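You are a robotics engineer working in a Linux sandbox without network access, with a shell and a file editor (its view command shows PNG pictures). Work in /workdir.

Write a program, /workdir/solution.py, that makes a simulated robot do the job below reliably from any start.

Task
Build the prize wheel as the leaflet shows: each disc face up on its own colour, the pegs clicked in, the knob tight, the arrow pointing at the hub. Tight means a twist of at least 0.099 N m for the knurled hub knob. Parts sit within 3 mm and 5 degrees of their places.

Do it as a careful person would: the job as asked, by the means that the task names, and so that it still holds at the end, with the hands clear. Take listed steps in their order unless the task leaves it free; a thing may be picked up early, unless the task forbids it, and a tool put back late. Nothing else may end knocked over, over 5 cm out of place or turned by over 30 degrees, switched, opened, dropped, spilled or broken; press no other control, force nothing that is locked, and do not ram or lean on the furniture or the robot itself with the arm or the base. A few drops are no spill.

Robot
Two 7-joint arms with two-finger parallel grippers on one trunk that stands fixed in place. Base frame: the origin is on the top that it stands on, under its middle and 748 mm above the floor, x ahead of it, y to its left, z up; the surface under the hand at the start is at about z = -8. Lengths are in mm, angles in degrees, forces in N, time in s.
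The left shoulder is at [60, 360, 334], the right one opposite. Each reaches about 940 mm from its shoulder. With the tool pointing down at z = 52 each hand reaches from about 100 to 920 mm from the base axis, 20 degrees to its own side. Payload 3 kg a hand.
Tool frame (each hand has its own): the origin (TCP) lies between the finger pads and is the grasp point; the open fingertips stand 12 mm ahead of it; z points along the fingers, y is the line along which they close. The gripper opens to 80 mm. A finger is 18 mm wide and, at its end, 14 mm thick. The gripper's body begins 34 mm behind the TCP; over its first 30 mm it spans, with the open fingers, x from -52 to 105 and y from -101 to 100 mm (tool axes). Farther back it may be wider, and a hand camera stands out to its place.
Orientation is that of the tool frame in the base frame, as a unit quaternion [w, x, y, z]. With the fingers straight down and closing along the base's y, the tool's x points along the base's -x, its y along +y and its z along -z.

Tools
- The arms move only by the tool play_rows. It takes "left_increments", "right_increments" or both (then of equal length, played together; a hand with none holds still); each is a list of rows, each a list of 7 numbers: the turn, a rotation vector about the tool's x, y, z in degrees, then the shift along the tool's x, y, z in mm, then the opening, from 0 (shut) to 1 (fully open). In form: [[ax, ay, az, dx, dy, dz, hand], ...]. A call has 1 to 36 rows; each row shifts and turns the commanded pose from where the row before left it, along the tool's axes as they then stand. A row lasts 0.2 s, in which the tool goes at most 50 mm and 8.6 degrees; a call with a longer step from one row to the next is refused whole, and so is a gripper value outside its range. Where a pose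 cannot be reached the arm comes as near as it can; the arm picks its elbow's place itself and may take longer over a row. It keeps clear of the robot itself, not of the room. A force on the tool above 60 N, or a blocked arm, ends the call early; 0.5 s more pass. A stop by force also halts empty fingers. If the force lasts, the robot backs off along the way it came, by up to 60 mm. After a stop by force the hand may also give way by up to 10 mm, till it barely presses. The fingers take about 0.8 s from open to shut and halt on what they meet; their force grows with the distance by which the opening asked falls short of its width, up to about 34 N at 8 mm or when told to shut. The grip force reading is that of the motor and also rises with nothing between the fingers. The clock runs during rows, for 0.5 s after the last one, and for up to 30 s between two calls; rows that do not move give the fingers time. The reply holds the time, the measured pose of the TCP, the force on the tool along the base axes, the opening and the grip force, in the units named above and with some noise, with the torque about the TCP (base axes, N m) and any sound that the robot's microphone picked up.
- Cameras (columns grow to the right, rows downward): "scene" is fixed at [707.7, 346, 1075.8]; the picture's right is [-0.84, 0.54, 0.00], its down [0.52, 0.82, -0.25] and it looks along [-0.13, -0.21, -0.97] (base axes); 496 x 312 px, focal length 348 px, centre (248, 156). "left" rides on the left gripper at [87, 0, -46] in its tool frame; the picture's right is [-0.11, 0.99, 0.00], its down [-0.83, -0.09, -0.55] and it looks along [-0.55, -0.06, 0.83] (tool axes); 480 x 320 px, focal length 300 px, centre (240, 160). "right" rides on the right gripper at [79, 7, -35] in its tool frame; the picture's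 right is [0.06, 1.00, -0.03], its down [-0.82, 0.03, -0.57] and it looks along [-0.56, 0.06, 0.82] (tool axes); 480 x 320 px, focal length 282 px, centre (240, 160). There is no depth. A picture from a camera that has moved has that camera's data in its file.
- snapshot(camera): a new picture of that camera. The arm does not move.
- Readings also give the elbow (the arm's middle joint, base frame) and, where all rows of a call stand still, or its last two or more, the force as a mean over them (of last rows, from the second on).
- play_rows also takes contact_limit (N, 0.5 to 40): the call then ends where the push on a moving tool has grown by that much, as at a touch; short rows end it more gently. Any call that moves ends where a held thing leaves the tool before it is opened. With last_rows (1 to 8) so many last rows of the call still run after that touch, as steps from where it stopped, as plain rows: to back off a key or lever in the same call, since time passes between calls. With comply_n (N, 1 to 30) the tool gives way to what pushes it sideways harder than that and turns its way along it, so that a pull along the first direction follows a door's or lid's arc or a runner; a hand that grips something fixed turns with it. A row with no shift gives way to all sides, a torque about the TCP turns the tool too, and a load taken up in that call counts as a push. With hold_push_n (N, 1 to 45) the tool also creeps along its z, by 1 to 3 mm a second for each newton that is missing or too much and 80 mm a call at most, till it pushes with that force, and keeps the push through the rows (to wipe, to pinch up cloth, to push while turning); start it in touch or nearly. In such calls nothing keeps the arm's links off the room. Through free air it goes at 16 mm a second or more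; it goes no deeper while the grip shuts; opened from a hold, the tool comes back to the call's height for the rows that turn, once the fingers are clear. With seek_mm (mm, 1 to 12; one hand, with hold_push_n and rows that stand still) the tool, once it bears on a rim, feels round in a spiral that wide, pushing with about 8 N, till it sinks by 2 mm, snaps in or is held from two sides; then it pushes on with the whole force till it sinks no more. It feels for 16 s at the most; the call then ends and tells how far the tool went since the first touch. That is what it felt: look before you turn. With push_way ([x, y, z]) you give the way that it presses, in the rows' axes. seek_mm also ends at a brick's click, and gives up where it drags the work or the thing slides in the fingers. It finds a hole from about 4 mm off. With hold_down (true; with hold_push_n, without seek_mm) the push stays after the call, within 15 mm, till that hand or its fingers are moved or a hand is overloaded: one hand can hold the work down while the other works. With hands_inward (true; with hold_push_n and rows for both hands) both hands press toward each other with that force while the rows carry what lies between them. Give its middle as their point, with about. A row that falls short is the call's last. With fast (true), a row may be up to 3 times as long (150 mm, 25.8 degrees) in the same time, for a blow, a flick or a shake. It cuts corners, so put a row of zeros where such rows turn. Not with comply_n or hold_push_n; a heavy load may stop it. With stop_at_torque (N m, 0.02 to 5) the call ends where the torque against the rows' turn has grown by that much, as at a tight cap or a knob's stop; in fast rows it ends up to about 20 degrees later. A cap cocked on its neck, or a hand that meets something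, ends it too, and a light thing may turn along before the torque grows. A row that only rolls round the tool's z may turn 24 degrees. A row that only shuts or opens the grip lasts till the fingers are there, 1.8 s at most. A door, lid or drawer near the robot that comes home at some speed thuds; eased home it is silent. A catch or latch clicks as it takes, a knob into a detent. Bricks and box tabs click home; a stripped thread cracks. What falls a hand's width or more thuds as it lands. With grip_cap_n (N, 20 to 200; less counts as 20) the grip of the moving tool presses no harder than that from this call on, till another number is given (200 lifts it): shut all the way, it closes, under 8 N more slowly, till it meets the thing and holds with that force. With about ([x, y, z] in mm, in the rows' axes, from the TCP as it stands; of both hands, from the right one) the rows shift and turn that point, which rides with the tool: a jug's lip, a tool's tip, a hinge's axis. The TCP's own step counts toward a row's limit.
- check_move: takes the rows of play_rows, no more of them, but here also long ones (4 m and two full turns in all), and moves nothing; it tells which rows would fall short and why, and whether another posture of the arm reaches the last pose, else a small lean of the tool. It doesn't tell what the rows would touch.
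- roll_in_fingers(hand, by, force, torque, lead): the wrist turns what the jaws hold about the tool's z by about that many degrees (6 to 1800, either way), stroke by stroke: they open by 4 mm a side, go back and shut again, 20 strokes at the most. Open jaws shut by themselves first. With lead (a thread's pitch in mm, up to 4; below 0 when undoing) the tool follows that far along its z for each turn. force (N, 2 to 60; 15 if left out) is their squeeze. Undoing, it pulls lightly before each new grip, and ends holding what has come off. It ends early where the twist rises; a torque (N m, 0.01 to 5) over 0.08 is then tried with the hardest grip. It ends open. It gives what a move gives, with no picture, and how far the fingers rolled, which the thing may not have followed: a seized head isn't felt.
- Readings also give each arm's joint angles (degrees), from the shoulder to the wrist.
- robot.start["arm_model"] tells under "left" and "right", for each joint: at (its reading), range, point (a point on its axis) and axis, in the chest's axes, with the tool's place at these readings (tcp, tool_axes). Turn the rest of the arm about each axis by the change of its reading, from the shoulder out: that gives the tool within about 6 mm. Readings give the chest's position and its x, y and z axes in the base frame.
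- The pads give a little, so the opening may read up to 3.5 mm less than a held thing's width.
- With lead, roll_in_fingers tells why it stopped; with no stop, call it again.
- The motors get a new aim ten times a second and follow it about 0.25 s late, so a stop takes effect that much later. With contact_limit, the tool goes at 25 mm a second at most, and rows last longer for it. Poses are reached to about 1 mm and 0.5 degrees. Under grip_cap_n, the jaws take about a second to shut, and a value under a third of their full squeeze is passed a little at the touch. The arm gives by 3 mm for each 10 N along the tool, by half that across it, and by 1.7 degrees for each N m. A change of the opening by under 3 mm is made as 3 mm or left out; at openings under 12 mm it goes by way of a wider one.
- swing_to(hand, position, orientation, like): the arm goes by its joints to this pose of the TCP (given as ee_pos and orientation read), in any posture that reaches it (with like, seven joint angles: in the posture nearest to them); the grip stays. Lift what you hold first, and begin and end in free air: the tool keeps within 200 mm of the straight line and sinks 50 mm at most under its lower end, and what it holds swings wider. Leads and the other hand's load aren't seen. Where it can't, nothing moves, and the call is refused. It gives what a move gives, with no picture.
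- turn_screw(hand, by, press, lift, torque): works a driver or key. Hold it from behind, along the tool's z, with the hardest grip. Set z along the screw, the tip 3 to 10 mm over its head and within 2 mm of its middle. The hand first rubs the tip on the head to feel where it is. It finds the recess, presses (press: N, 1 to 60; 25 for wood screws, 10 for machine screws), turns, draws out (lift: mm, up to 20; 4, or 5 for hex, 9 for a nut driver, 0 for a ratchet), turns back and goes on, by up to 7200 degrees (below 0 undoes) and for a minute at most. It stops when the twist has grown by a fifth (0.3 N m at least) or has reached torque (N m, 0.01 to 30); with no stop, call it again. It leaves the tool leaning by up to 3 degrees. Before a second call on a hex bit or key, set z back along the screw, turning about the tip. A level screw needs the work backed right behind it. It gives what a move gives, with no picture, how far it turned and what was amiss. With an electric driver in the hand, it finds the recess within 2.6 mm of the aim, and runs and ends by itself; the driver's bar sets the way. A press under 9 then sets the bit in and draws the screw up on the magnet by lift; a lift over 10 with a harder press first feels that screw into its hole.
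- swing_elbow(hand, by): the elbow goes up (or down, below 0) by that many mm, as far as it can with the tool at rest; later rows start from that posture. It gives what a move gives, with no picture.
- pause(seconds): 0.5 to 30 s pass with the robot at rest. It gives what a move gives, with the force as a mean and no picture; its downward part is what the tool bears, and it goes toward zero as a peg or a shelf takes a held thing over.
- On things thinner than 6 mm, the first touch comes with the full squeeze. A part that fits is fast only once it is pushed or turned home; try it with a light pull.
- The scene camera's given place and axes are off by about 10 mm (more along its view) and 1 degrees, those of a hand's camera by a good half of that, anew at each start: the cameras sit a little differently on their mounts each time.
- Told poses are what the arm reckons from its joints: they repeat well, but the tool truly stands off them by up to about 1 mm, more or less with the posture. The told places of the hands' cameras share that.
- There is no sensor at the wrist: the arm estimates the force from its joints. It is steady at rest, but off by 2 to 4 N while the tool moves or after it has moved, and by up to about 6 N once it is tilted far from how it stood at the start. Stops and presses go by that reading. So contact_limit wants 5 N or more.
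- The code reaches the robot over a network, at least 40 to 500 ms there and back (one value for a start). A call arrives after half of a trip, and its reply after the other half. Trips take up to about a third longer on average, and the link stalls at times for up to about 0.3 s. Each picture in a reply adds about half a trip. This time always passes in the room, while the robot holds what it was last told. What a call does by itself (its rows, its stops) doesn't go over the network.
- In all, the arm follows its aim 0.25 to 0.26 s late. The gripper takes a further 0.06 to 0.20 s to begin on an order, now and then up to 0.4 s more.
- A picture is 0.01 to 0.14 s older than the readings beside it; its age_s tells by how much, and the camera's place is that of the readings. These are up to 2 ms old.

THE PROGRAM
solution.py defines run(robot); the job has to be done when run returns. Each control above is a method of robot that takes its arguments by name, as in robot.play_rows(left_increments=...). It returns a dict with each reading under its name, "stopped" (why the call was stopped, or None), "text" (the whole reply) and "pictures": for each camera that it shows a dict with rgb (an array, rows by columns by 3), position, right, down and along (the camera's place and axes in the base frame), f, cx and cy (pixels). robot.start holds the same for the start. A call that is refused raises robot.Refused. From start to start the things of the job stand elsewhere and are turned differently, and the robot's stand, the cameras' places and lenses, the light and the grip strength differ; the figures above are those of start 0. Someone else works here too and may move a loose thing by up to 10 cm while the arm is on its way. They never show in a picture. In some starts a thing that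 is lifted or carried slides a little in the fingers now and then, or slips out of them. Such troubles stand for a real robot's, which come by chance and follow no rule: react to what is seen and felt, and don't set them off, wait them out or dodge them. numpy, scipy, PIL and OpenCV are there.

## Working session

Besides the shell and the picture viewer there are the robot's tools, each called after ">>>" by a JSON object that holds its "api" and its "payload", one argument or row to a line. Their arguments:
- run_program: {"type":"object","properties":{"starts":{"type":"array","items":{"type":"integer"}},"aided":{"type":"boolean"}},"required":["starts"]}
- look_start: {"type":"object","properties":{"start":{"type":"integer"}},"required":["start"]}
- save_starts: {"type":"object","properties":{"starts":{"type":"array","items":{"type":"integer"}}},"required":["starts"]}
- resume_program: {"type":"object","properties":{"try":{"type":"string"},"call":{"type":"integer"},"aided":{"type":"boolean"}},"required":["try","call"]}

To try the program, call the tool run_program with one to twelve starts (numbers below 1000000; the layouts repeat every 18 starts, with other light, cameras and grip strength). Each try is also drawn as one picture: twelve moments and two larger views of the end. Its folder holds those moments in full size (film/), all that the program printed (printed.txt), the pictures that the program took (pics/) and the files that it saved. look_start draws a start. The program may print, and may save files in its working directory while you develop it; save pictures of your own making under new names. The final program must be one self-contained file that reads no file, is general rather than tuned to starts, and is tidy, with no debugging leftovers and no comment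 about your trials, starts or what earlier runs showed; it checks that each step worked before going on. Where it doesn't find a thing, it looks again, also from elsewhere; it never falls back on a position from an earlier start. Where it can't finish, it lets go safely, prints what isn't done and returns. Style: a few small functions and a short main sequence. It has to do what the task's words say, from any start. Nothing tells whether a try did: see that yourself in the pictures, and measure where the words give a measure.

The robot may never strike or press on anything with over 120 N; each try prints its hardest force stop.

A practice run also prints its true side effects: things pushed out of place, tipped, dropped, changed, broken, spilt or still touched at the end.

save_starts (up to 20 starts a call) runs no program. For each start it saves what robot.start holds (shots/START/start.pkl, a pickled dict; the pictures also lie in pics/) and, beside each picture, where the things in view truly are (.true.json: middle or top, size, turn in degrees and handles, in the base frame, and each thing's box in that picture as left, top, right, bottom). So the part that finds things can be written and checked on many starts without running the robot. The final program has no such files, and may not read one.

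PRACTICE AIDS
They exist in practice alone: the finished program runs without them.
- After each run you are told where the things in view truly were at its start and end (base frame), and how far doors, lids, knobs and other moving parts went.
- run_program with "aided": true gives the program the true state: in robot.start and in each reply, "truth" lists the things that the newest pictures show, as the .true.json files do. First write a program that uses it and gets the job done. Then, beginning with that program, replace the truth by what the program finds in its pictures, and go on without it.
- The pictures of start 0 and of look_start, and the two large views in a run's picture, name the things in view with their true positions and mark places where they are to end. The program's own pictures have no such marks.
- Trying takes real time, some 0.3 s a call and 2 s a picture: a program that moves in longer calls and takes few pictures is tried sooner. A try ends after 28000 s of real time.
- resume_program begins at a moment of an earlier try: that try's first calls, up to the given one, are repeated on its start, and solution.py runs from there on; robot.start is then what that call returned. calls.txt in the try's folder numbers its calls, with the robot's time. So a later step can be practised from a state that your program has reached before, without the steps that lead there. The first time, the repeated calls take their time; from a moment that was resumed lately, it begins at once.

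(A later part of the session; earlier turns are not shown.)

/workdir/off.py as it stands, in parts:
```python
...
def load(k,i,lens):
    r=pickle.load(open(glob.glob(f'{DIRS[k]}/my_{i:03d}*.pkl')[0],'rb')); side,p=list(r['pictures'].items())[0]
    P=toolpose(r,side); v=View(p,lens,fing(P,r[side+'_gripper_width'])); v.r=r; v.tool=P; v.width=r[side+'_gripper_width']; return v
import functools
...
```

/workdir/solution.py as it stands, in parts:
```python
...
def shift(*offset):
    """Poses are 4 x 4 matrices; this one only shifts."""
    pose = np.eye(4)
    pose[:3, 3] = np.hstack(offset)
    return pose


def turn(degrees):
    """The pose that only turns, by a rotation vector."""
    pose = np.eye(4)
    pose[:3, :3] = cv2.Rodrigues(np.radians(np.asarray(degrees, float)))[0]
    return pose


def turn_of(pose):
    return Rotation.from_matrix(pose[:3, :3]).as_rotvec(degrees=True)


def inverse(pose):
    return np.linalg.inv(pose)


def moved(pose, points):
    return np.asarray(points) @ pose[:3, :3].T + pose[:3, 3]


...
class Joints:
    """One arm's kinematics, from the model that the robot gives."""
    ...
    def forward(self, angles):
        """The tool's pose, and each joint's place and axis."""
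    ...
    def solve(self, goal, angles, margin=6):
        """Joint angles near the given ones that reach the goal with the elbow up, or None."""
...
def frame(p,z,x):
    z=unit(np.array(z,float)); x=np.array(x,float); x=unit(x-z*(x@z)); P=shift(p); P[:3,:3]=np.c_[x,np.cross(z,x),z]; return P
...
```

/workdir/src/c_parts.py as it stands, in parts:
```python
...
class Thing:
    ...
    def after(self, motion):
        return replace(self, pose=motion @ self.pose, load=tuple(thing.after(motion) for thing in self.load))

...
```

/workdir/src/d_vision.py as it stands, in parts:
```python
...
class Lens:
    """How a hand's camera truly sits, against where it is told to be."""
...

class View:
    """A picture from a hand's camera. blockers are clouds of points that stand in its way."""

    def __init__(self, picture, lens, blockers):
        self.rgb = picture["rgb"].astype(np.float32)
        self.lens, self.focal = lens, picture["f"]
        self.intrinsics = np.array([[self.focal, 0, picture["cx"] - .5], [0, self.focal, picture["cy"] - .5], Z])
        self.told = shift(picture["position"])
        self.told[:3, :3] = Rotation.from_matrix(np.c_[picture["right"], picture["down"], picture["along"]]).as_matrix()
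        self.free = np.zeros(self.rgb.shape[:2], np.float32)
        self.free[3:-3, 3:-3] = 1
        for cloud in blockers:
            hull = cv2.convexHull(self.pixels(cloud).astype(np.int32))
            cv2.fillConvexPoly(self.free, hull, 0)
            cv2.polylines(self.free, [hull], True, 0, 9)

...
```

```bash
cd /workdir; cat ex/e6.py; echo ------; cat ex/e7.py; echo -----; cat ex/e8.py; echo; cat t8.py; cat t6.py; cat t5.py; cat t2.py
```

```text
def run(robot):
    R=Hand(robot,'right'); L=Hand(robot,'left'); R.mount=mount(R); L.mount=mount(L)
    things={}
    def note(tr):
        for t in tr: things[(t['name'],tuple(np.round(np.array(t['centre'])/8)))]=t
    def get(n): return [np.array(t['centre']) for t in things.values() if n in t['name']]
    note(robot.start['truth'])
    look(R,[540,0,0],380,'stand'); note(R.truth)
    look(R,[540,-230,0],400,'over'); note(R.truth)
    W=get('six-colour')[0]
    look(R,W,230,'cal',-60,30); look(R,W,190,'cal',0,20)
    look(R,[630,-290,20],240,'small',0,10); note(R.truth)
    look(R,get('pointer post')[0],170,'post',30,35); note(R.truth)
    look(R,W,210,'cal',70,15); look(R,W,220,'cal',140,45)
    R.travel(down([350,-520,300],-30))
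    look(L,W,260,'cal',-90,25); look(L,W,230,'cal',-150,35); look(L,W,190,'cal',-70,20); look(L,W,230,'cal',-10,35)
    look(L,[500,350,0],430,'over'); note(L.truth)
    look(L,[620,230,0],260,'pegs',0,5); note(L.truth)
    look(L,[620,390,0],260,'pegs',0,5); note(L.truth)
    look(L,[430,370,0],320,'discs',0,0); note(L.truth)
    for p in get('rim peg')[:5:2]: look(L,p,170,'peg',-30,30); note(L.truth)
    look(L,get('arrow')[0],170,'arrow',0,30)
    pickle.dump(list(things.values()),open('things.pkl','wb'))
------
def run(robot):
    print(robot.start.keys())
    robot.start=dict(robot.pause(seconds=.5),arm_model=ARM)
    R=Hand(robot,'right'); L=Hand(robot,'left')
    W=np.array([509.2,13.9])
    def pick(H,G,w,tag):
        H.opening=w; H.travel(up(G,25),130,0); H.move(G,contact_limit=8); H.grip(0,tag+' grip')
    def tr(n): print([(t['name'],t['centre'],t['tilt'],t['foot_top_z']) for t in robot.snapshot(camera='left')['truth'] if n in t['name'] and 'box' in t and t['centre'][1]<125 and t['centre'][0]<640])
    pick(L,down([480,348,21.7],-7),60,'disc')
    G=down([*(W+polar(65.1,-6.7)),48.8],-7)
    L.travel(up(G,15),115); L.fine(up(G,7)); snap2(L,'disc'); L.move(up(G,-2),contact_limit=6,tag='desc'); L.grip(52); L.travel(up(G,70)); snap2(L,'disc');tr('green')
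    pick(L,down([571,255,35],0),30,'peg')
    G=down([*(W+polar(95.6,-36.7)),62.4],-37)
    L.travel(up(G,20),125); L.fine(up(G,11)); snap2(L,'peg'); L.move(up(G,-2),contact_limit=6,tag='desc')
    L.push(12,'seek',seek_mm=3); snap2(L,'peg')
    L.push(25,'push',rows=8); L.push(40,'push',rows=8); snap2(L,'peg')
    L.grip(25); L.travel(up(G,70)); snap2(L,'peg');tr('peg')
    a=at_height(polar(1,YAW),0)
    pick(L,down(np.array([PX,PY,5.8])-6.5*a,YAW),30,'lying')
    L.travel(down([473,230,200],0),130); snap2(L,'held')
    R.opening=24; R.travel(frame([520,50,250],[-.55,.83,0],[-1,0,0])); snap2(R,'side')
    L.travel(down([473,200,200],-90)); snap2(R,'front')
    L.travel(down([473,130,240],-90)); snap2(R,'front')
    L.travel(down([473,230,240],-90))
    zl=np.array([0,-.707,-.707]); xl=np.array([0,.707,-.707]); P=frame([520,270,140],zl,xl)
    L.travel(P)
    c=moved(P,[-6.5,0,7.5])
    G=frame(c-xl*(12+4),xl,-X)
    R.travel(G@shift(0,0,-50)); snap2(R,'ho'); snap2(R,'ho','scene')
    print(robot.check_move(right_increments=[[0,0,0,0,0,5,.3]]*14)['text'])
    R.move(G@shift(0,0,-20),tag='near'); snap2(R,'ho')
    R.move(G,contact_limit=6,tag='at'); print(G[:3,3]); snap2(R,'ho'); snap2(R,'ho','left')
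-----
def run(robot):
    robot.start=dict(robot.pause(seconds=.5),arm_model=ARM)
    R=Hand(robot,'right'); L=Hand(robot,'left')
    def pick(H,G,w,tag):
        H.opening=w; H.travel(up(G,45),150,0); H.fine(up(G,4)); H.move(G,contact_limit=8); H.grip(0,tag+' grip')
    def tr(H,n): print([(t['name'],t['centre'],t['tilt'],t['foot_top_z']) for t in H.truth if n in t['name']])
    pick(R,down([631,-354,56],31),40,'post')
    R.move(down([631,-354,80],31),step=6,tag='lift')
    S=np.array([400.3,103.4])
    G=down([*S,62.5],51)
    R.travel(up(G,30),190); R.fine(up(G,16)); snap2(R,'post'); tr(R,'post')
    R.move(up(G,-4),contact_limit=6,tag='desc'); snap2(R,'post'); tr(R,'post')
    R.move(up(G,16),tag='up')
    for off,yaw in (([1.2,0],0),([0,-1.5],3)):
        G2=down([*(S+off),62.5],51+yaw)
        R.fine(up(G2,16)); R.move(up(G2,-4),contact_limit=6,tag='desc')
        R.push(10,'seek',seek_mm=3); snap2(R,'post'); tr(R,'post'); tr(R,'stand')
        if yaw==0: R.move(up(R.pose,22),step=5,tag='up')
    R.grip(40,'open'); S=R.pose[:2,3]; R.travel(up(G,90)); snap2(R,'post'); tr(R,'post')
    R.travel(down([500,-300,250],0))
    pick(L,down([587.6,521.9,6.2],-81.7),45,'arrow')
    G=down([*S,72+14],-39)
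    L.travel(up(G,40),150); L.fine(up(G,19)); snap2(L,'arrow'); tr(L,'arrow')
    L.move(up(G,-4),contact_limit=6,tag='desc'); snap2(L,'arrow')
    L.push(10,'seek',seek_mm=3); snap2(L,'arrow');tr(L,'arrow')
    L.grip(45,'open'); L.travel(up(G,70)); snap2(L,'arrow');tr(L,'arrow');tr(L,'post')

from off import *
D=[]
CUP=Part('cup',[Prism(Circle(16.5),0,11,Circle(12.5),gap=2)],[np.eye(4)])
for k in DIRS:
    R,L,w=cal(k); s=w.size; table=w.place[2]-20*s
    vs=[load(k,i,R) for i in (0,1)]; t0=time.time()
    sc,S=hunt(STAND,s,vs,[np.array([480,60,table])],120,5,(5,5,0,0,0,3))[0]
    m=[(certainty(fit(Thing(MORTISE,S.pose@p@shift(*CORNER*s,0)@turn(45*Z),s),vs,(1,1,0,0,0,2)),vs),i) for i,p in enumerate(spun(90))]
    t=truth(k,'stand')[0]
    print(k,'stand %.2f'%sc,S.at([0,0,19.5])-t['centre'],'%.1f'%((bearing_of(S.pose[:2,0])+90*max(m)[1]-t['yaw']+180)%360-180),np.sort([x[0] for x in m])[-2:],end=' ')
    vs=[load(k,i,R) for i in (1,4,5)]
    sc,B=hunt(BOARD,s,vs,[np.r_[w.place[:2]+[40,0],table]],60,5,(5,5,0,0,0,3))[0]
    if B.pose[0,0]<0: B.pose=B.pose@turn(180*Z)
    c=hunt(CUP,s,vs,[B.at([120,-80,12])],30,2,(3,3,0))[0]
    print('rb %.2f'%sc,B.local(c[1].place)[:2].round(1),B.local(w.place)[:2].round(1),end=' ')
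    vs=[load(k,i,L) for i in (12,13,14,15)]
    sc,B=hunt(BOARD,s,vs,[np.array([540,350,table])],100,5,(5,5,0,0,0,3))[0]
    if B.pose[0,0]<0: B.pose=B.pose@turn(180*Z)
    G=np.array([(u,v) for u in(65,115) for v in(-90,-40,10)])
    H=[hunt(HOLDER,s,vs[1:3],[B.at([*g,12])],10,1.5,(3,3,0)) for g in G]
    print('lb %.2f'%sc,np.median([B.local(h[0][1].place)[:2]-g for h,g in zip(H,G) if h],0).round(1),'%.1f'%(time.time()-t0))
from off import *
N='red yellow green orange blue purple'.split(); D=[]
for k in DIRS:
    R,L,w=cal(k); t=truth(k,'six')[0]; w.pose=shift(w.place)@turn(Z*t['yaw']); s=w.size; table=w.place[2]-20*s
    hues,paints=paints_of(w,[load(k,i,L) for i in (8,9,10,11)])
    vs=[load(k,i,L) for i in (12,13,14,15)]; t0=time.time(); out=[]
    places=[np.array([x,y,z]) for x in(300,420,540,660) for y in range(200,570,120) for z in(table,table+12*s)]
    discs=hunt(DISC,s,vs,places,64,4,(3,3,3,10,10,8),24); t1=time.time()
    for n,p in list(zip(N,paints))+[('arrow',paints[0])]:
        part=replace(ARROW if n=='arrow' else DISC,paint=p)
        if n=='arrow': vs.append(load(k,19,L)); part.rests=spun(10); f=hunt(part,s,vs,places,64,4,(3,3,3,10,10,8),6)
        else: f=sorted([(certainty(replace(d,part=part),vs),d) for _,d in discs],key=lambda x:-x[0])
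        sc,b=f[0]
        T=truth(k,n+' p'+('o' if n=='arrow' else 'r')); e=b.at([9.5,0,6] if n=='arrow' else [0,0,7.5])-T[0]['centre'] if T else 0*Z
        out.append('%.2f/%.2f'%(sc,f[1][0] if len(f)>1 else 0))
        if np.linalg.norm(e)>3 or T and (T[0]['tilt']>3 or abs(T[0]['tilt']-b.tilt)>6):
            v=min(vs[1:],key=lambda v:np.linalg.norm(v.pixels(b.place)-[240,140])); D.append(draw([b],v,190,label='%d %s %d/%d'%(k,e.round(),b.tilt,T[0]['tilt'])))
    print(k,'%.1f %.1f'%(t1-t0,time.time()-t1),*out)
mont(D,'v/a.png',10)
import off
from off import *
for a in sys.argv[1:]: exec(a,off.__dict__)
D=[]
for k in DIRS:
    R,L,w=cal(k); s=w.size; table=w.place[2]-20*s
    vs=[load(k,i,L) for i in (12,13,14)]
    places=[np.array([x,y,z]) for x in(540,620,700) for y in range(130,460,80) for z in(table,table+12*s)]
    f=hunt(PEG,s,vs,places,40,2.5,(3,3,0,0,0,8),50)
    T=np.array([t['centre'] for t in truth(k,'peg')])
    for sc,b in f:
        e=b.place-T; e=e[np.linalg.norm(e,axis=1).argmin()]
        if sc>.2 and np.linalg.norm(e)>2.8 and min(np.linalg.norm(b.place[:2]-t['centre'][:2])-t['size'][0]/2 for t in truth(k,'disc')+truth(k,'arrow'))>0:
            v=min(vs[1:],key=lambda v:np.linalg.norm(v.pixels(b.place)-[240,140]))
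            D.append(draw([b],v,200,label='%d %.2f %s n%d'%(k,sc,e.round(),sum(sample(v.free,v.pixels(b.place[None])).sum() for v in vs))))
mont(D,'v/a.png',8)
import off
from off import *
name=sys.argv[1]
for a in sys.argv[2:]: exec(a,off.__dict__)
part,mid,ids,n={'bearing':(BEARING,6,(0,1,4),1),'knob':(KNOB,8.5,(0,1,4,5),1),'post':(POST,37,(1,4,5),1),'peg':(PEG,0,(12,13,14),6)}[name]
D=[]; out=[]; E=[]; tt=0; G=[]; B=[]
for k in DIRS:
    R,L,w=cal(k); s=w.size; table=w.place[2]-20*s
    vs=[load(k,i,R if i<8 else L) for i in ids]; t0=time.time()
    places=[np.array([x,y,z]) for x in(540,620,700) for y in (range(-400,81,80) if n==1 else range(130,460,80)) for z in(table,table+12*s)]
    f=[x for x in hunt(part,s,vs,places,40,2.5,(3,3,.5,0,0,8),24 if n==1 else 50) if w.distance(x[1].place)>12]; tt+=time.time()-t0
    T=np.array([t['centre'] for t in truth(k,name)]).reshape(-1,3)
    if not len(T): T=f[0][1].at([0,0,mid])[None]
    good=[];bad=[(0,0)]
    for sc,b in f:
        e=b.at([0,0,mid])-T; e=e[np.linalg.norm(e,axis=1).argmin()]
        if np.linalg.norm(e[:2])<8: good.append(sc); E.append(e)
        elif n==1 or min(np.linalg.norm(b.place[:2]-t['centre'][:2])-t['size'][0]/2 for t in truth(k,'disc')+truth(k,'arrow'))>0: bad.append((sc,b))
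    G+=good; B.append(max(b[0] for b in bad))
    out.append('%d:%d %.2f/%.2f'%(k,len(good)-len(T),min(good+[9]),max(b[0] for b in bad)))
    D.append(draw([x[1] for x in f[:n]],vs[-1 if n==1 else 1],260 if n==1 else 380,label=str(k)))
E=np.array(E); print(sys.argv[1:],'t %.1f'%(tt/13),' '.join(out),'med',np.median(abs(E),0),'big xy',(np.linalg.norm(E[:,:2],axis=1)>2.5).sum(),'z',(abs(E[:,2])>4).sum(),'of',len(E),'good',np.percentile(G,[10,50]),'bad',np.percentile(B,[50,80]))
mont(D,'v/a.png',7 if n==1 else 5)
```

View /workdir/start0/pics/000_scene.png

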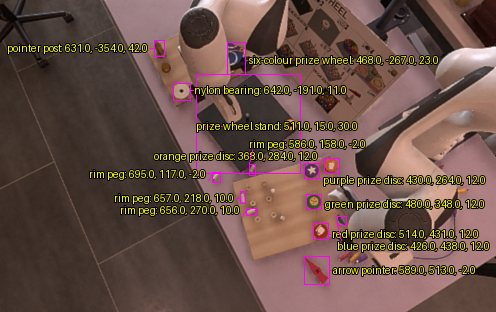

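```bash
cd /workdir; ls runs | head -50; python3 mont.py v/a.png 4 1 runs/010_start7/my_000*.png runs/010_start7/my_001*.png runs/010_start7/my_004*.png runs/010_start7/my_005*.png runs/010_start7/my_012*.png runs/010_start7/my_013*.png runs/010_start7/my_014*.png runs/010_start7/my_015*.png runs/010_start7/my_016*.png runs/010_start7/my_017*.png runs/010_start7/my_018*.png runs/010_start7/my_019*.png; ls runs/011_start0 runs/012_start0; cat mont.py
```

```text
002_start1
003_start0
004_start0
006_start0
007_start0
008_start0
009_start1
009_start2
009_start3
009_start4
010_start10
010_start11
010_start12
010_start13
010_start14
010_start15
010_start16
010_start5
010_start6
010_start7
010_start8
010_start9
011_start0
012_start0
runs/011_start0:
calls.txt
film
film.png
my_000_left_disc.pkl
my_000_left_disc.png
my_001_left_disc.pkl
my_001_left_disc.png
my_002_left_peg.pkl
my_002_left_peg.png
my_003_left_peg.pkl
my_003_left_peg.png
my_004_left_peg.pkl
my_004_left_peg.png
my_005_left_peg.pkl
my_005_left_peg.png
my_006_left_held.pkl
my_006_left_held.png
my_007_right_side.pkl
my_007_right_side.png
my_008_right_front.pkl
my_008_right_front.png
my_009_right_front.pkl
my_009_right_front.png
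my_010_right_ho.pkl
my_010_right_ho.png
my_011_scene_ho.pkl
my_011_scene_ho.png
my_012_right_ho.pkl
my_012_right_ho.png
my_013_right_ho.pkl
my_013_right_ho.png
my_014_left_ho.pkl
my_014_left_ho.png
pics
printed.txt
solution.py

runs/012_start0:
calls.txt
film
film.png
my_000_right_post.pkl
my_000_right_post.png
my_001_right_post.pkl
my_001_right_post.png
my_002_right_post.pkl
my_002_right_post.png
my_003_right_post.pkl
my_003_right_post.png
my_004_right_post.pkl
my_004_right_post.png
my_005_left_arrow.pkl
my_005_left_arrow.png
my_006_left_arrow.pkl
my_006_left_arrow.png
my_007_left_arrow.pkl
my_007_left_arrow.png
my_008_left_arrow.pkl
my_008_left_arrow.png
pics
printed.txt
solution.py
import sys,cv2,numpy as np
def mont(files,out,cols=2,s=1.0):
    ims=[cv2.imread(f) if isinstance(f,str) else f for f in files]
    ims=[cv2.resize(i,None,fx=s,fy=s,interpolation=cv2.INTER_CUBIC) for i in ims]
    h=max(i.shape[0] for i in ims);w=max(i.shape[1] for i in ims)
    rows=(len(ims)+cols-1)//cols
    M=np.zeros((rows*h,cols*w,3),np.uint8)
    for k,i in enumerate(ims):
        M[(k//cols)*h:(k//cols)*h+i.shape[0],(k%cols)*w:(k%cols)*w+i.shape[1]]=i
        if isinstance(files[k],str):
            cv2.putText(M,files[k][-28:],((k%cols)*w+2,(k//cols)*h+12),0,0.4,(0,255,255),1)
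    cv2.imwrite(out,M)
if __name__=='__main__':
    mont(sys.argv[4:],sys.argv[1],int(sys.argv[2]),float(sys.argv[3]))
```

View /workdir/v/a.png

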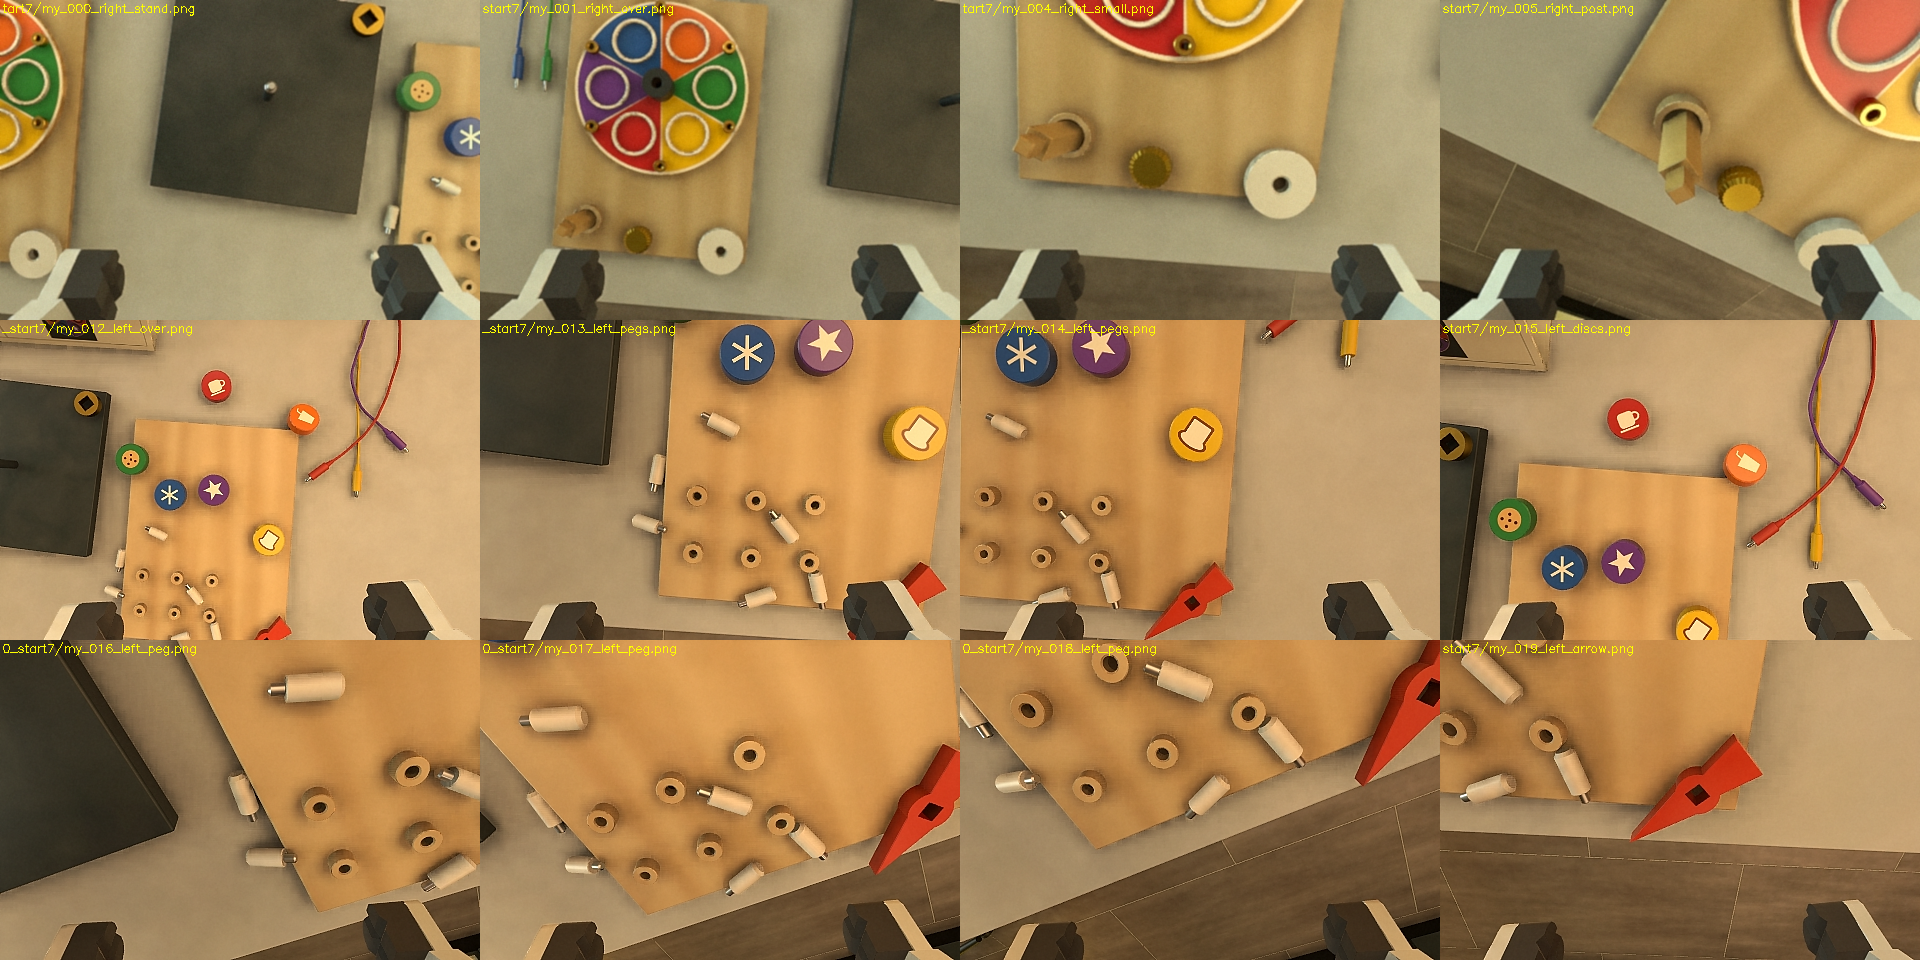

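```bash
cd /workdir
cat > src/e_hand.py <<'EOF'


# ---------------------------------------------------------------- the hands

DOWN = turn(180 * Y)
STILL = np.zeros(6)
FINGERTIP = 10.5
FINGER = np.array([(x, share * np.interp(z, (-22, -6), (25, 14)), z) for x in np.linspace(-9, 9, 5)
                   for share in np.linspace(0, 1, 4) for z in (-34, -22, -14, -6, 2, 7, 11)])


class Mishap(Exception):
    """Something went wrong that another try may put right."""


def expect(condition, otherwise):
    if not condition:
        raise Mishap(otherwise)


def raised(pose, by):
    return shift(0, 0, by) @ pose


def backed(pose, by):
    return pose @ shift(0, 0, -by)


def box(low, high, gap):
    return np.array(list(itertools.product(*(np.linspace(a, b, int((b - a) / gap) + 2) for a, b in zip(low, high)))))


def rows_through(poses, stride, spin):
    rows = []
    for start, end in zip(poses, poses[1:]):
        angles, offset = turn_of(inverse(start) @ end), (end - start)[:3, 3]
        count = int(np.ceil(max(np.linalg.norm(offset) / stride, np.linalg.norm(angles) / spin) - 1e-4))
        rows += [np.r_[angles, offset @ (start @ turn(angles * k / count))[:3, :3]] / count for k in range(count)]
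    return rows or [STILL]


class Hand:
    """An arm with its gripper and camera. held is the thing in its fingers, in the tool's frame."""

    def __init__(self, robot, side):
        self.robot, self.side, self.sign = robot, side, 1 if side == "left" else -1
        self.opening, self.held, self.lens = 80, None, Lens()
        self.read(robot.start)
        self.mount = inverse(self.pose) @ camera_pose(robot.start["pictures"][side])
        self.joints = Joints(robot.start["arm_model"][side], shift(robot.start["chest position"]))

    def read(self, reply):
        self.pose = shift(reply[self.side + "_ee_pos"])
        self.pose[:3, :3] = Rotation.from_quat(np.roll(reply[self.side + "_orientation"], -1)).as_matrix()
        self.angles, self.force = np.array(reply[self.side + "_joint angles"]), np.array(reply[self.side + "_ft_force"])
        self.width = reply[self.side + "_gripper_width"]

    def call(self, control, **arguments):
        reply = getattr(self.robot, control)(**arguments)
        self.read(reply)
        return reply

    def play(self, rows, **options):
        for first in range(0, len(rows), 36):
            increments = [[*map(float, row), self.opening / 80] for row in rows[first:first + 36]]
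            reply = self.call("play_rows", **{self.side + "_increments": increments}, **options)
            if self.held and self.width < 3:
                lost, self.held = self.held, None
                raise Mishap(f"the {lost.part.name} slipped out of the fingers")
            if reply["stopped"]:
                break
        return reply

    def fingers(self, width):
        return [(FINGER + Y * width / 2) * [1, sign, 1] for sign in (1, -1)]

    def body(self):
        camera = (self.mount @ self.lens.error)[:3, 3]
        return np.vstack([box((-21, -101, -90), (21, 101, -34), 22), box((-52, -17, -80), (-20, 17, -44), 20),
                          box(camera - (11, 25, 35), camera + (25, 25, -2), 20), box((-50, -50, -280), (50, 50, -110), 60)])

    def posture(self, goal):
        """The joint angles in which the arm best reaches the goal, or None."""
        seeds = [self.angles] + [(-20 * self.sign, 10, 0, 120, 0, 50, wrist) for wrist in (-150, 60)]
        found = [angles for angles in (self.joints.solve(goal, seed) for seed in seeds) if angles is not None]
        return min(found, key=lambda angles: abs(angles - self.angles).max() + 4 * abs(angles[2]), default=None)

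    def path(self, goal):
        """Poses on the straight line to the goal that turn the way in which the joints can follow."""
        angles = self.posture(goal)
        expect(angles is not None, "a place is out of reach")
        count = int(max(np.linalg.norm((goal - self.pose)[:3, 3]) / 55, abs(angles - self.angles).max() / 15))
        poses = []
        for share in np.linspace(0, 1, count + 2)[1:-1]:
            poses.append(self.joints.forward(self.angles + share * (angles - self.angles))[0])
            poses[-1][:3, 3] = (self.pose + share * (goal - self.pose))[:3, 3]
        return [self.pose, *poses, goal]

    def fly(self, poses):
        reply = self.play(rows_through([self.pose, *poses], 65, 22) + [STILL], fast=True)
        expect(not reply["stopped"], reply["stopped"])

    def misses(self, goal):
        """How far the tool is from the goal, a degree counting as two millimetres."""
        return np.linalg.norm((goal - self.pose)[:3, 3]) + 2 * np.linalg.norm(turn_of(inverse(goal) @ self.pose))

    def move(self, *poses, stride=25):
        self.play(rows_through([self.pose, *poses], stride, 8))

    def close_in(self, goal):
        """Come up to the goal in short steps along the tool, each making up for what the last one missed."""
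        for gap in 7, 3, 0:
            self.move(backed(goal, gap))

    def feel_to(self, goal):
        """Go toward the goal until something is touched; tells whether that was so."""
        return bool(self.play(rows_through([self.pose, goal], 2.5, 3), contact_limit=6)["stopped"])

    def press(self, force, **options):
        """Push along the tool, then take the push off again; tells what was heard."""
        heard = self.play([STILL] * 7, hold_push_n=force, **options).get("heard")
        self.ease()
        return heard or ""

    def ease(self):
        for _ in range(5):
            push = -self.force @ self.pose[:3, 2]
            if push < 7:
                break
            self.move(backed(self.pose, .3 * (push - 2)))

    def open(self, width):
        self.opening, self.held = float(min(width, 80)), None
        self.play([STILL])

    def grip(self, thing):
        self.open(0)
        expect(self.width > 4, f"the fingers shut without the {thing.part.name}")
        self.held = thing.after(inverse(self.pose))

    def snap(self):
        """A view past the fingers and what they hold, and the same view of the held thing in the tool's frame."""
        picture = self.robot.snapshot(camera=self.side)["pictures"][self.side]
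        fingers = self.fingers(self.width)
        load = [self.held.at(self.held.part.skin)] if self.held else []
        return (View(picture, camera_pose(picture), self.lens, [moved(self.pose, cloud) for cloud in fingers + load]),
                View(picture, self.mount, self.lens, fingers))

    def viewpoint(self, target, distance, yaw, slant):
        """The tool's pose in which its camera looks at the target."""
        camera = shift(target) @ turn(Z * yaw) @ turn(-Y * slant) @ shift(0, 0, distance) @ DOWN @ turn(90 * Z)
        return camera @ inverse(self.mount @ self.lens.error)
EOF
python3 - <<'EOF'
import re
s=open('src/d_vision.py').read()
s=s.replace('''class View:
''','''def camera_pose(picture):
    pose = shift(picture["position"])
    pose[:3, :3] = Rotation.from_matrix(np.c_[picture["right"], picture["down"], picture["along"]]).as_matrix()
    return pose


class View:
''')
s=s.replace("def __init__(self, picture, lens, blockers):","def __init__(self, picture, told, lens, blockers):")
s=s.replace('self.lens, self.focal = lens, picture["f"]','self.told, self.lens, self.focal = told, lens, picture["f"]')
s=s.replace('''        self.told = shift(picture["position"])
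        self.told[:3, :3] = Rotation.from_matrix(np.c_[picture["right"], picture["down"], picture["along"]]).as_matrix()
''','')
open('src/d_vision.py','w').write(s)
s=open('off.py').read()
s=s.replace("View(p,lens,","View(p,camera_pose(p),lens,")
open('off.py','w').write(s)
EOF
cat runs/008_start0/printed.txt | cut -c1-220 | head -70; sed -n '/^def run/,$p' runs/008_start0/solution.py
```

```text
bearing grip play_rows 6.3 [641.1, -191.6, 18.3] F [1.8, 1.3, 1.0] M [-0.07, 0.27, 0.08] w 53.2 33.7 
fine 1 [-0.2  0.1  0.4]
desc play_rows 17.3 [510.5, 15.2, 72.1] F [1.9, -0.1, 1.5] M [-0.12, 0.21, 0.0] w 53.2 33.9 {'stopped': "stopped in row 1 (right hand): the force on the tool changed by as much as was asked; the commanded pose now lies o
seek play_rows 25.6 [508.7, 11.7, 33.9] F [1.4, 1.9, -0.2] M [-0.1, 0.11, 0.09] w 53.2 33.4 {'stopped': 'stopped in row 5 (right hand): it sank and bears again, or is held from two sides; the commanded pose is now the me
desc play_rows 26.8 [508.8, 11.8, 33.9] F [2.4, 1.9, 0.9] M [-0.3, 0.16, 0.04] w 53.2 33.9 {'stopped': "stopped in row 1 (right hand): the force on the tool changed by as much as was asked; the commanded pose now lies on
wheel grip play_rows 37.8 [468.2, -266.8, 31.8] F [0.8, -3.3, 2.3] M [-0.48, 0.45, -0.01] w 34.3 34.1 
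fine 0 [ 0.2 -0.2 -0.3]
desc play_rows 47.6 [511.3, 14.7, 92.7] F [1.5, 0.3, -5.9] M [0.08, 0.09, -0.02] w 34.3 33.6 {'stopped': "stopped in row 1 (right hand): the force on the tool changed by as much as was asked; the commanded pose now lies 
seek play_rows 52.9 [510.2, 13.2, 51.0] F [1.3, 0.8, -3.2] M [0.13, 0.23, 0.17] w 34.3 34.0 {'stopped': 'stopped in row 5 (right hand): it sank and bears again, or is held from two sides; the commanded pose is now the me
desc play_rows 54.1 [510.2, 13.2, 51.0] F [1.1, 0.6, -3.5] M [0.1, 0.09, 0.12] w 34.3 34.3 {'stopped': "stopped in row 1 (right hand): the force on the tool changed by as much as was asked; the commanded pose now lies on
 play_rows 63.5 [643.1, -296.6, 28.4] F [4.2, 1.5, 0.9] M [-0.09, 0.32, 0.04] w 55.4 0.0 {'stopped': "stopped in row 1 (right hand): the force on the tool changed by as much as was asked; the commanded pose now lies on t
knob grip play_rows 64.9 [642.8, -296.3, 28.3] F [3.0, 2.2, 0.8] M [-0.06, 0.27, 0.12] w 31.1 33.9 
fine 3 [-0.2  0.4 -2.9]
desc play_rows 79.1 [511.9, 14.1, 87.7] F [-0.6, 0.4, 3.4] M [-0.09, 0.17, 0.2] w 31.3 33.7 {'stopped': "stopped in row 4 (right hand): the force on the tool changed by as much as was asked; the commanded pose now lies o
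roll roll_in_fingers 145.4 [509.3, 14.7, 84.4] F [1.4, 1.4, -0.9] M [-0.27, 0.09, 0.25] w 48.3 0.1 {'fingers rolled': 990.0, 'strokes': 7}
roll roll_in_fingers 206.4 [509.5, 13.8, 82.2] F [4.3, -0.7, -0.2] M [0.0, 0.42, 0.16] w 48.3 0.1 {'stopped': 'the twist at the wrist rose to the torque asked for', 'fingers rolled': 679.0, 'strokes': 6}
def run(robot):
    R=Hand(robot,'right'); L=Hand(robot,'left')
    S=[511.1,15.1]
    def pick(H,G,w,tag):
        H.opening=w; H.move(up(H.aim,max(0,140-H.aim[2,3])),up(G,140-G[2,3]),up(G,15)); H.move(G,contact_limit=8); H.grip(0,tag+' grip'); H.move(up(G,125-G[2,3])); H.snap(tag+'held')
    pick(R,down([641.5,-191.3,18]),75,'bearing')
    R.move(down(S+[125])); R.fine(down(S+[88])); R.snap('over')
    r=R.move(down(S+[22]),contact_limit=6,tag='desc')
    if R.pose[2,3]>30: R.push(10,'seek',seek_mm=4); R.move(shift(0,0,22-R.aim[2,3])@R.aim,contact_limit=6,tag='desc')
    R.grip(70); R.move(up(R.aim,100)); R.snap('done')
    pick(R,down([468.3,-267.2,32]),55,'wheel')
    R.move(down(S+[125])); R.fine(down(S+[101])); R.snap('over')
    r=R.move(down(S+[47]),contact_limit=6,tag='desc')
    if R.pose[2,3]>56: R.push(10,'seek',seek_mm=4); R.move(shift(0,0,47-R.aim[2,3])@R.aim,contact_limit=6,tag='desc')
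    R.grip(50); R.move(up(R.aim,100)); R.snap('done')
    pick(R,down([643.1,-296,18]),55,'knob')
    R.move(down(S+[125])); R.fine(down(S+[87])); R.snap('over')
    r=R.move(down(S+[70]),contact_limit=6,tag='desc',step=2)
    R.snap('on')
    R.call('roll_in_fingers','roll',hand='right',by=1800,lead=1.25,torque=.16)
    R.snap('rolled')
    R.call('roll_in_fingers','roll',hand='right',by=1800,lead=1.25,torque=.16)
    R.grip(50); R.move(up(R.aim,80)); R.snap('done')
    R.move(down([450,-300,250]))
    L.move(down([520,250,220]))
    for p,yaw,lean in(([500,30,200],0,20),([511,30,160],-60,0),([511,30,260],-90,25),([511,60,160],-120,-20),([540,30,180],-170,0)):
        L.move(shift(p)@turn(Z*yaw)@turn(Y*lean)@DOWN); L.snap('cal')
    L.move(down([520,250,220],-90))
    L.snap('',cam='scene')
```

```bash
cd /workdir; grep -v '^travel\|^fine' runs/011_start0/printed.txt | cut -c1-260 | head -24;  grep -v '^travel\|^fine' runs/012_start0/printed.txt | cut -c1-240 | head -34; grep -h "knob\|bearing\|wheel" runs/012_start0/printed.txt | tail -3 | cut -c1-300
```

```text
dict_keys(['stopped', 'text', 'time', 'left_ee_pos', 'left_orientation', 'left_ft_force', 'left_torque', 'left_gripper_width', 'left_gripper_force', 'left_joint angles', 'left_elbow', 'right_ee_pos', 'right_orientation', 'right_ft_force', 'right_torque', 'righ
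disc grip play_rows 247.0 [479.1, 347.9, 22.2] F [0.8, 0.4, 2.5] M [0.0, 0.24, 0.06] w 43.2 34.2 
desc play_rows 257.0 [573.0, 6.0, 49.6] F [0.3, 0.1, 1.9] M [0.04, 0.01, -0.02] w 43.2 33.8 {'stopped': 'and): the force on the tool changed by as much as was as'}
[]
peg grip play_rows 266.9 [572.2, 255.0, 34.3] F [-0.2, 0.3, 1.2] M [-0.01, 0.17, -0.06] w 11.1 33.8 
desc play_rows 272.7 [586.2, -43.9, 68.8] F [-0.6, 0.4, 3.0] M [-0.01, 0.08, 0.03] w 11.1 33.9 {'stopped': 'and): the force on the tool changed by as much as was as'}
seek play_rows 281.7 [581.8, -45.3, 66.8] F [-0.2, 0.7, 2.8] M [0.01, 0.02, -0.04] w 11.1 34.8 {'stopped': 'and): it sank and bears again, or is held from two sides', 'the left tool went since the first touch': '[-4.5, -1.4, -0.2]'}
push play_rows 284.6 [582.6, -46.1, 65.6] F [-6.6, 6.2, 23.6] M [0.07, 0.18, -0.05] w 11.1 34.9 
push play_rows 287.1 [585.1, -48.2, 58.4] F [-3.2, 4.4, 31.2] M [0.05, 0.04, -0.06] w 11.1 33.8 {'heard': 'snap'}
[]
lying grip play_rows 298.7 [702.3, 120.0, 6.2] F [-0.4, -0.1, 2.7] M [-0.01, 0.18, 0.08] w 10.8 33.9 
every row is in reach
near play_rows 319.2 [519.3, 234.6, 165.2] F [0.9, 3.6, 2.7] M [-0.41, -0.06, 0.31] w 24.3 0.1 
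at play_rows 321.3 [519.7, 248.4, 150.8] F [-0.8, 0.4, 2.8] M [-0.25, -0.13, 0.2] w 24.3 0.1 
[520.         248.78850506 150.60489322]
post grip play_rows 65.8 [631.4, -354.0, 56.0] F [3.0, 2.1, 0.8] M [-0.3, 0.28, 0.21] w 16.2 34.5 
lift play_rows 67.4 [631.4, -354.1, 80.1] F [2.7, 2.9, -1.0] M [-0.25, 0.3, 0.12] w 16.2 33.7 
[('pointer post', [400.0, 103.0, 64.0], 0, [27.0, 102.0])]
desc play_rows 76.6 [401.3, 103.6, 63.1] F [0.8, -0.4, 0.3] M [0.01, 0.15, 0.11] w 16.2 33.8 {'stopped': 'hand): the force on the tool changed by as much as was a'}
[('pointer post', [401.0, 103.0, 49.0], 0, [12.0, 87.0])]
up play_rows 78.1 [399.4, 103.5, 78.2] F [1.6, -0.4, -2.0] M [0.07, 0.26, 0.07] w 16.2 33.4 
desc play_rows 82.5 [402.2, 103.5, 72.6] F [1.1, 1.4, 1.9] M [-0.2, 0.14, 0.11] w 16.2 34.3 {'stopped': 'hand): the force on the tool changed by as much as was a'}
seek play_rows 85.5 [401.6, 103.2, 62.9] F [1.6, 0.8, 0.2] M [-0.04, 0.22, 0.17] w 16.2 34.0 {'stopped': 'hand): it sank and bears again, or is held from two side', 'the right tool went since the first touch': '[-0.2, -0.6, -9.4]'}
[('pointer post', [401.0, 102.0, 49.0], 0, [12.0, 87.0])]
[('prize wheel stand', [509.0, 13.0, 30.0], 0, [-8.0, 68.0])]
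up play_rows 87.7 [401.3, 103.0, 85.1] F [1.2, 1.1, 0.0] M [-0.16, 0.13, 0.04] w 16.2 34.3 
desc play_rows 90.3 [401.2, 103.0, 72.8] F [2.0, 2.4, 1.7] M [-0.1, 0.02, 0.16] w 16.2 33.2 {'stopped': 'hand): the force on the tool changed by as much as was a'}
seek play_rows 98.0 [401.7, 100.4, 72.6] F [1.6, 2.6, 1.1] M [-0.07, 0.13, 0.03] w 16.2 34.0 {'stopped': 'hand): it sank and bears again, or is held from two side', 'the right tool went since the first touch': '[0.3, -2.6, 0.1]'}
[('pointer post', [401.0, 100.0, 59.0], 3, [21.0, 97.0])]
[('prize wheel stand', [509.0, 13.0, 30.0], 0, [-8.0, 68.0])]
open play_rows 99.8 [401.7, 100.5, 72.3] F [1.6, 2.1, -0.1] M [-0.1, 0.12, 0.04] w 40.2 0.1 
[('pointer post', [401.0, 103.0, 49.0], 0, [12.0, 87.0])]
arrow grip play_rows 114.9 [588.5, 521.2, 6.0] F [0.0, 0.8, 3.1] M [-0.01, 0.11, 0.0] w 25.1 33.6 
[('arrow pointer', [407.0, 95.0, 97.0], 0, [91.0, 104.0])]
desc play_rows 126.0 [402.3, 100.3, 86.2] F [-0.8, 0.3, 3.6] M [0.18, -0.03, -0.07] w 25.1 34.0 {'stopped': 'and): the force on the tool changed by as much as was as'}
seek play_rows 143.7 [400.7, 99.6, 86.3] F [3.4, 0.7, 8.1] M [0.02, 0.32, 0.0] w 25.1 33.7 {'the left tool went since the first touch': '[-1.9, -0.9, 0.2]'}
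[('arrow pointer', [407.0, 94.0, 79.0], 1, [72.0, 85.0])]
open play_rows 145.8 [400.7, 99.8, 86.4] F [1.7, 0.0, 1.3] M [-0.05, 0.44, -0.06] w 45.1 0.0 
[('arrow pointer', [408.0, 96.0, 79.0], 0, [72.0, 85.0])]
[('pointer post', [401.0, 103.0, 49.0], 0, [12.0, 87.0])]
[('prize wheel stand', [509.0, 13.0, 30.0], 0, [-8.0, 68.0])]
[('prize wheel stand', [509.0, 13.0, 30.0], 0, [-8.0, 68.0])]
```

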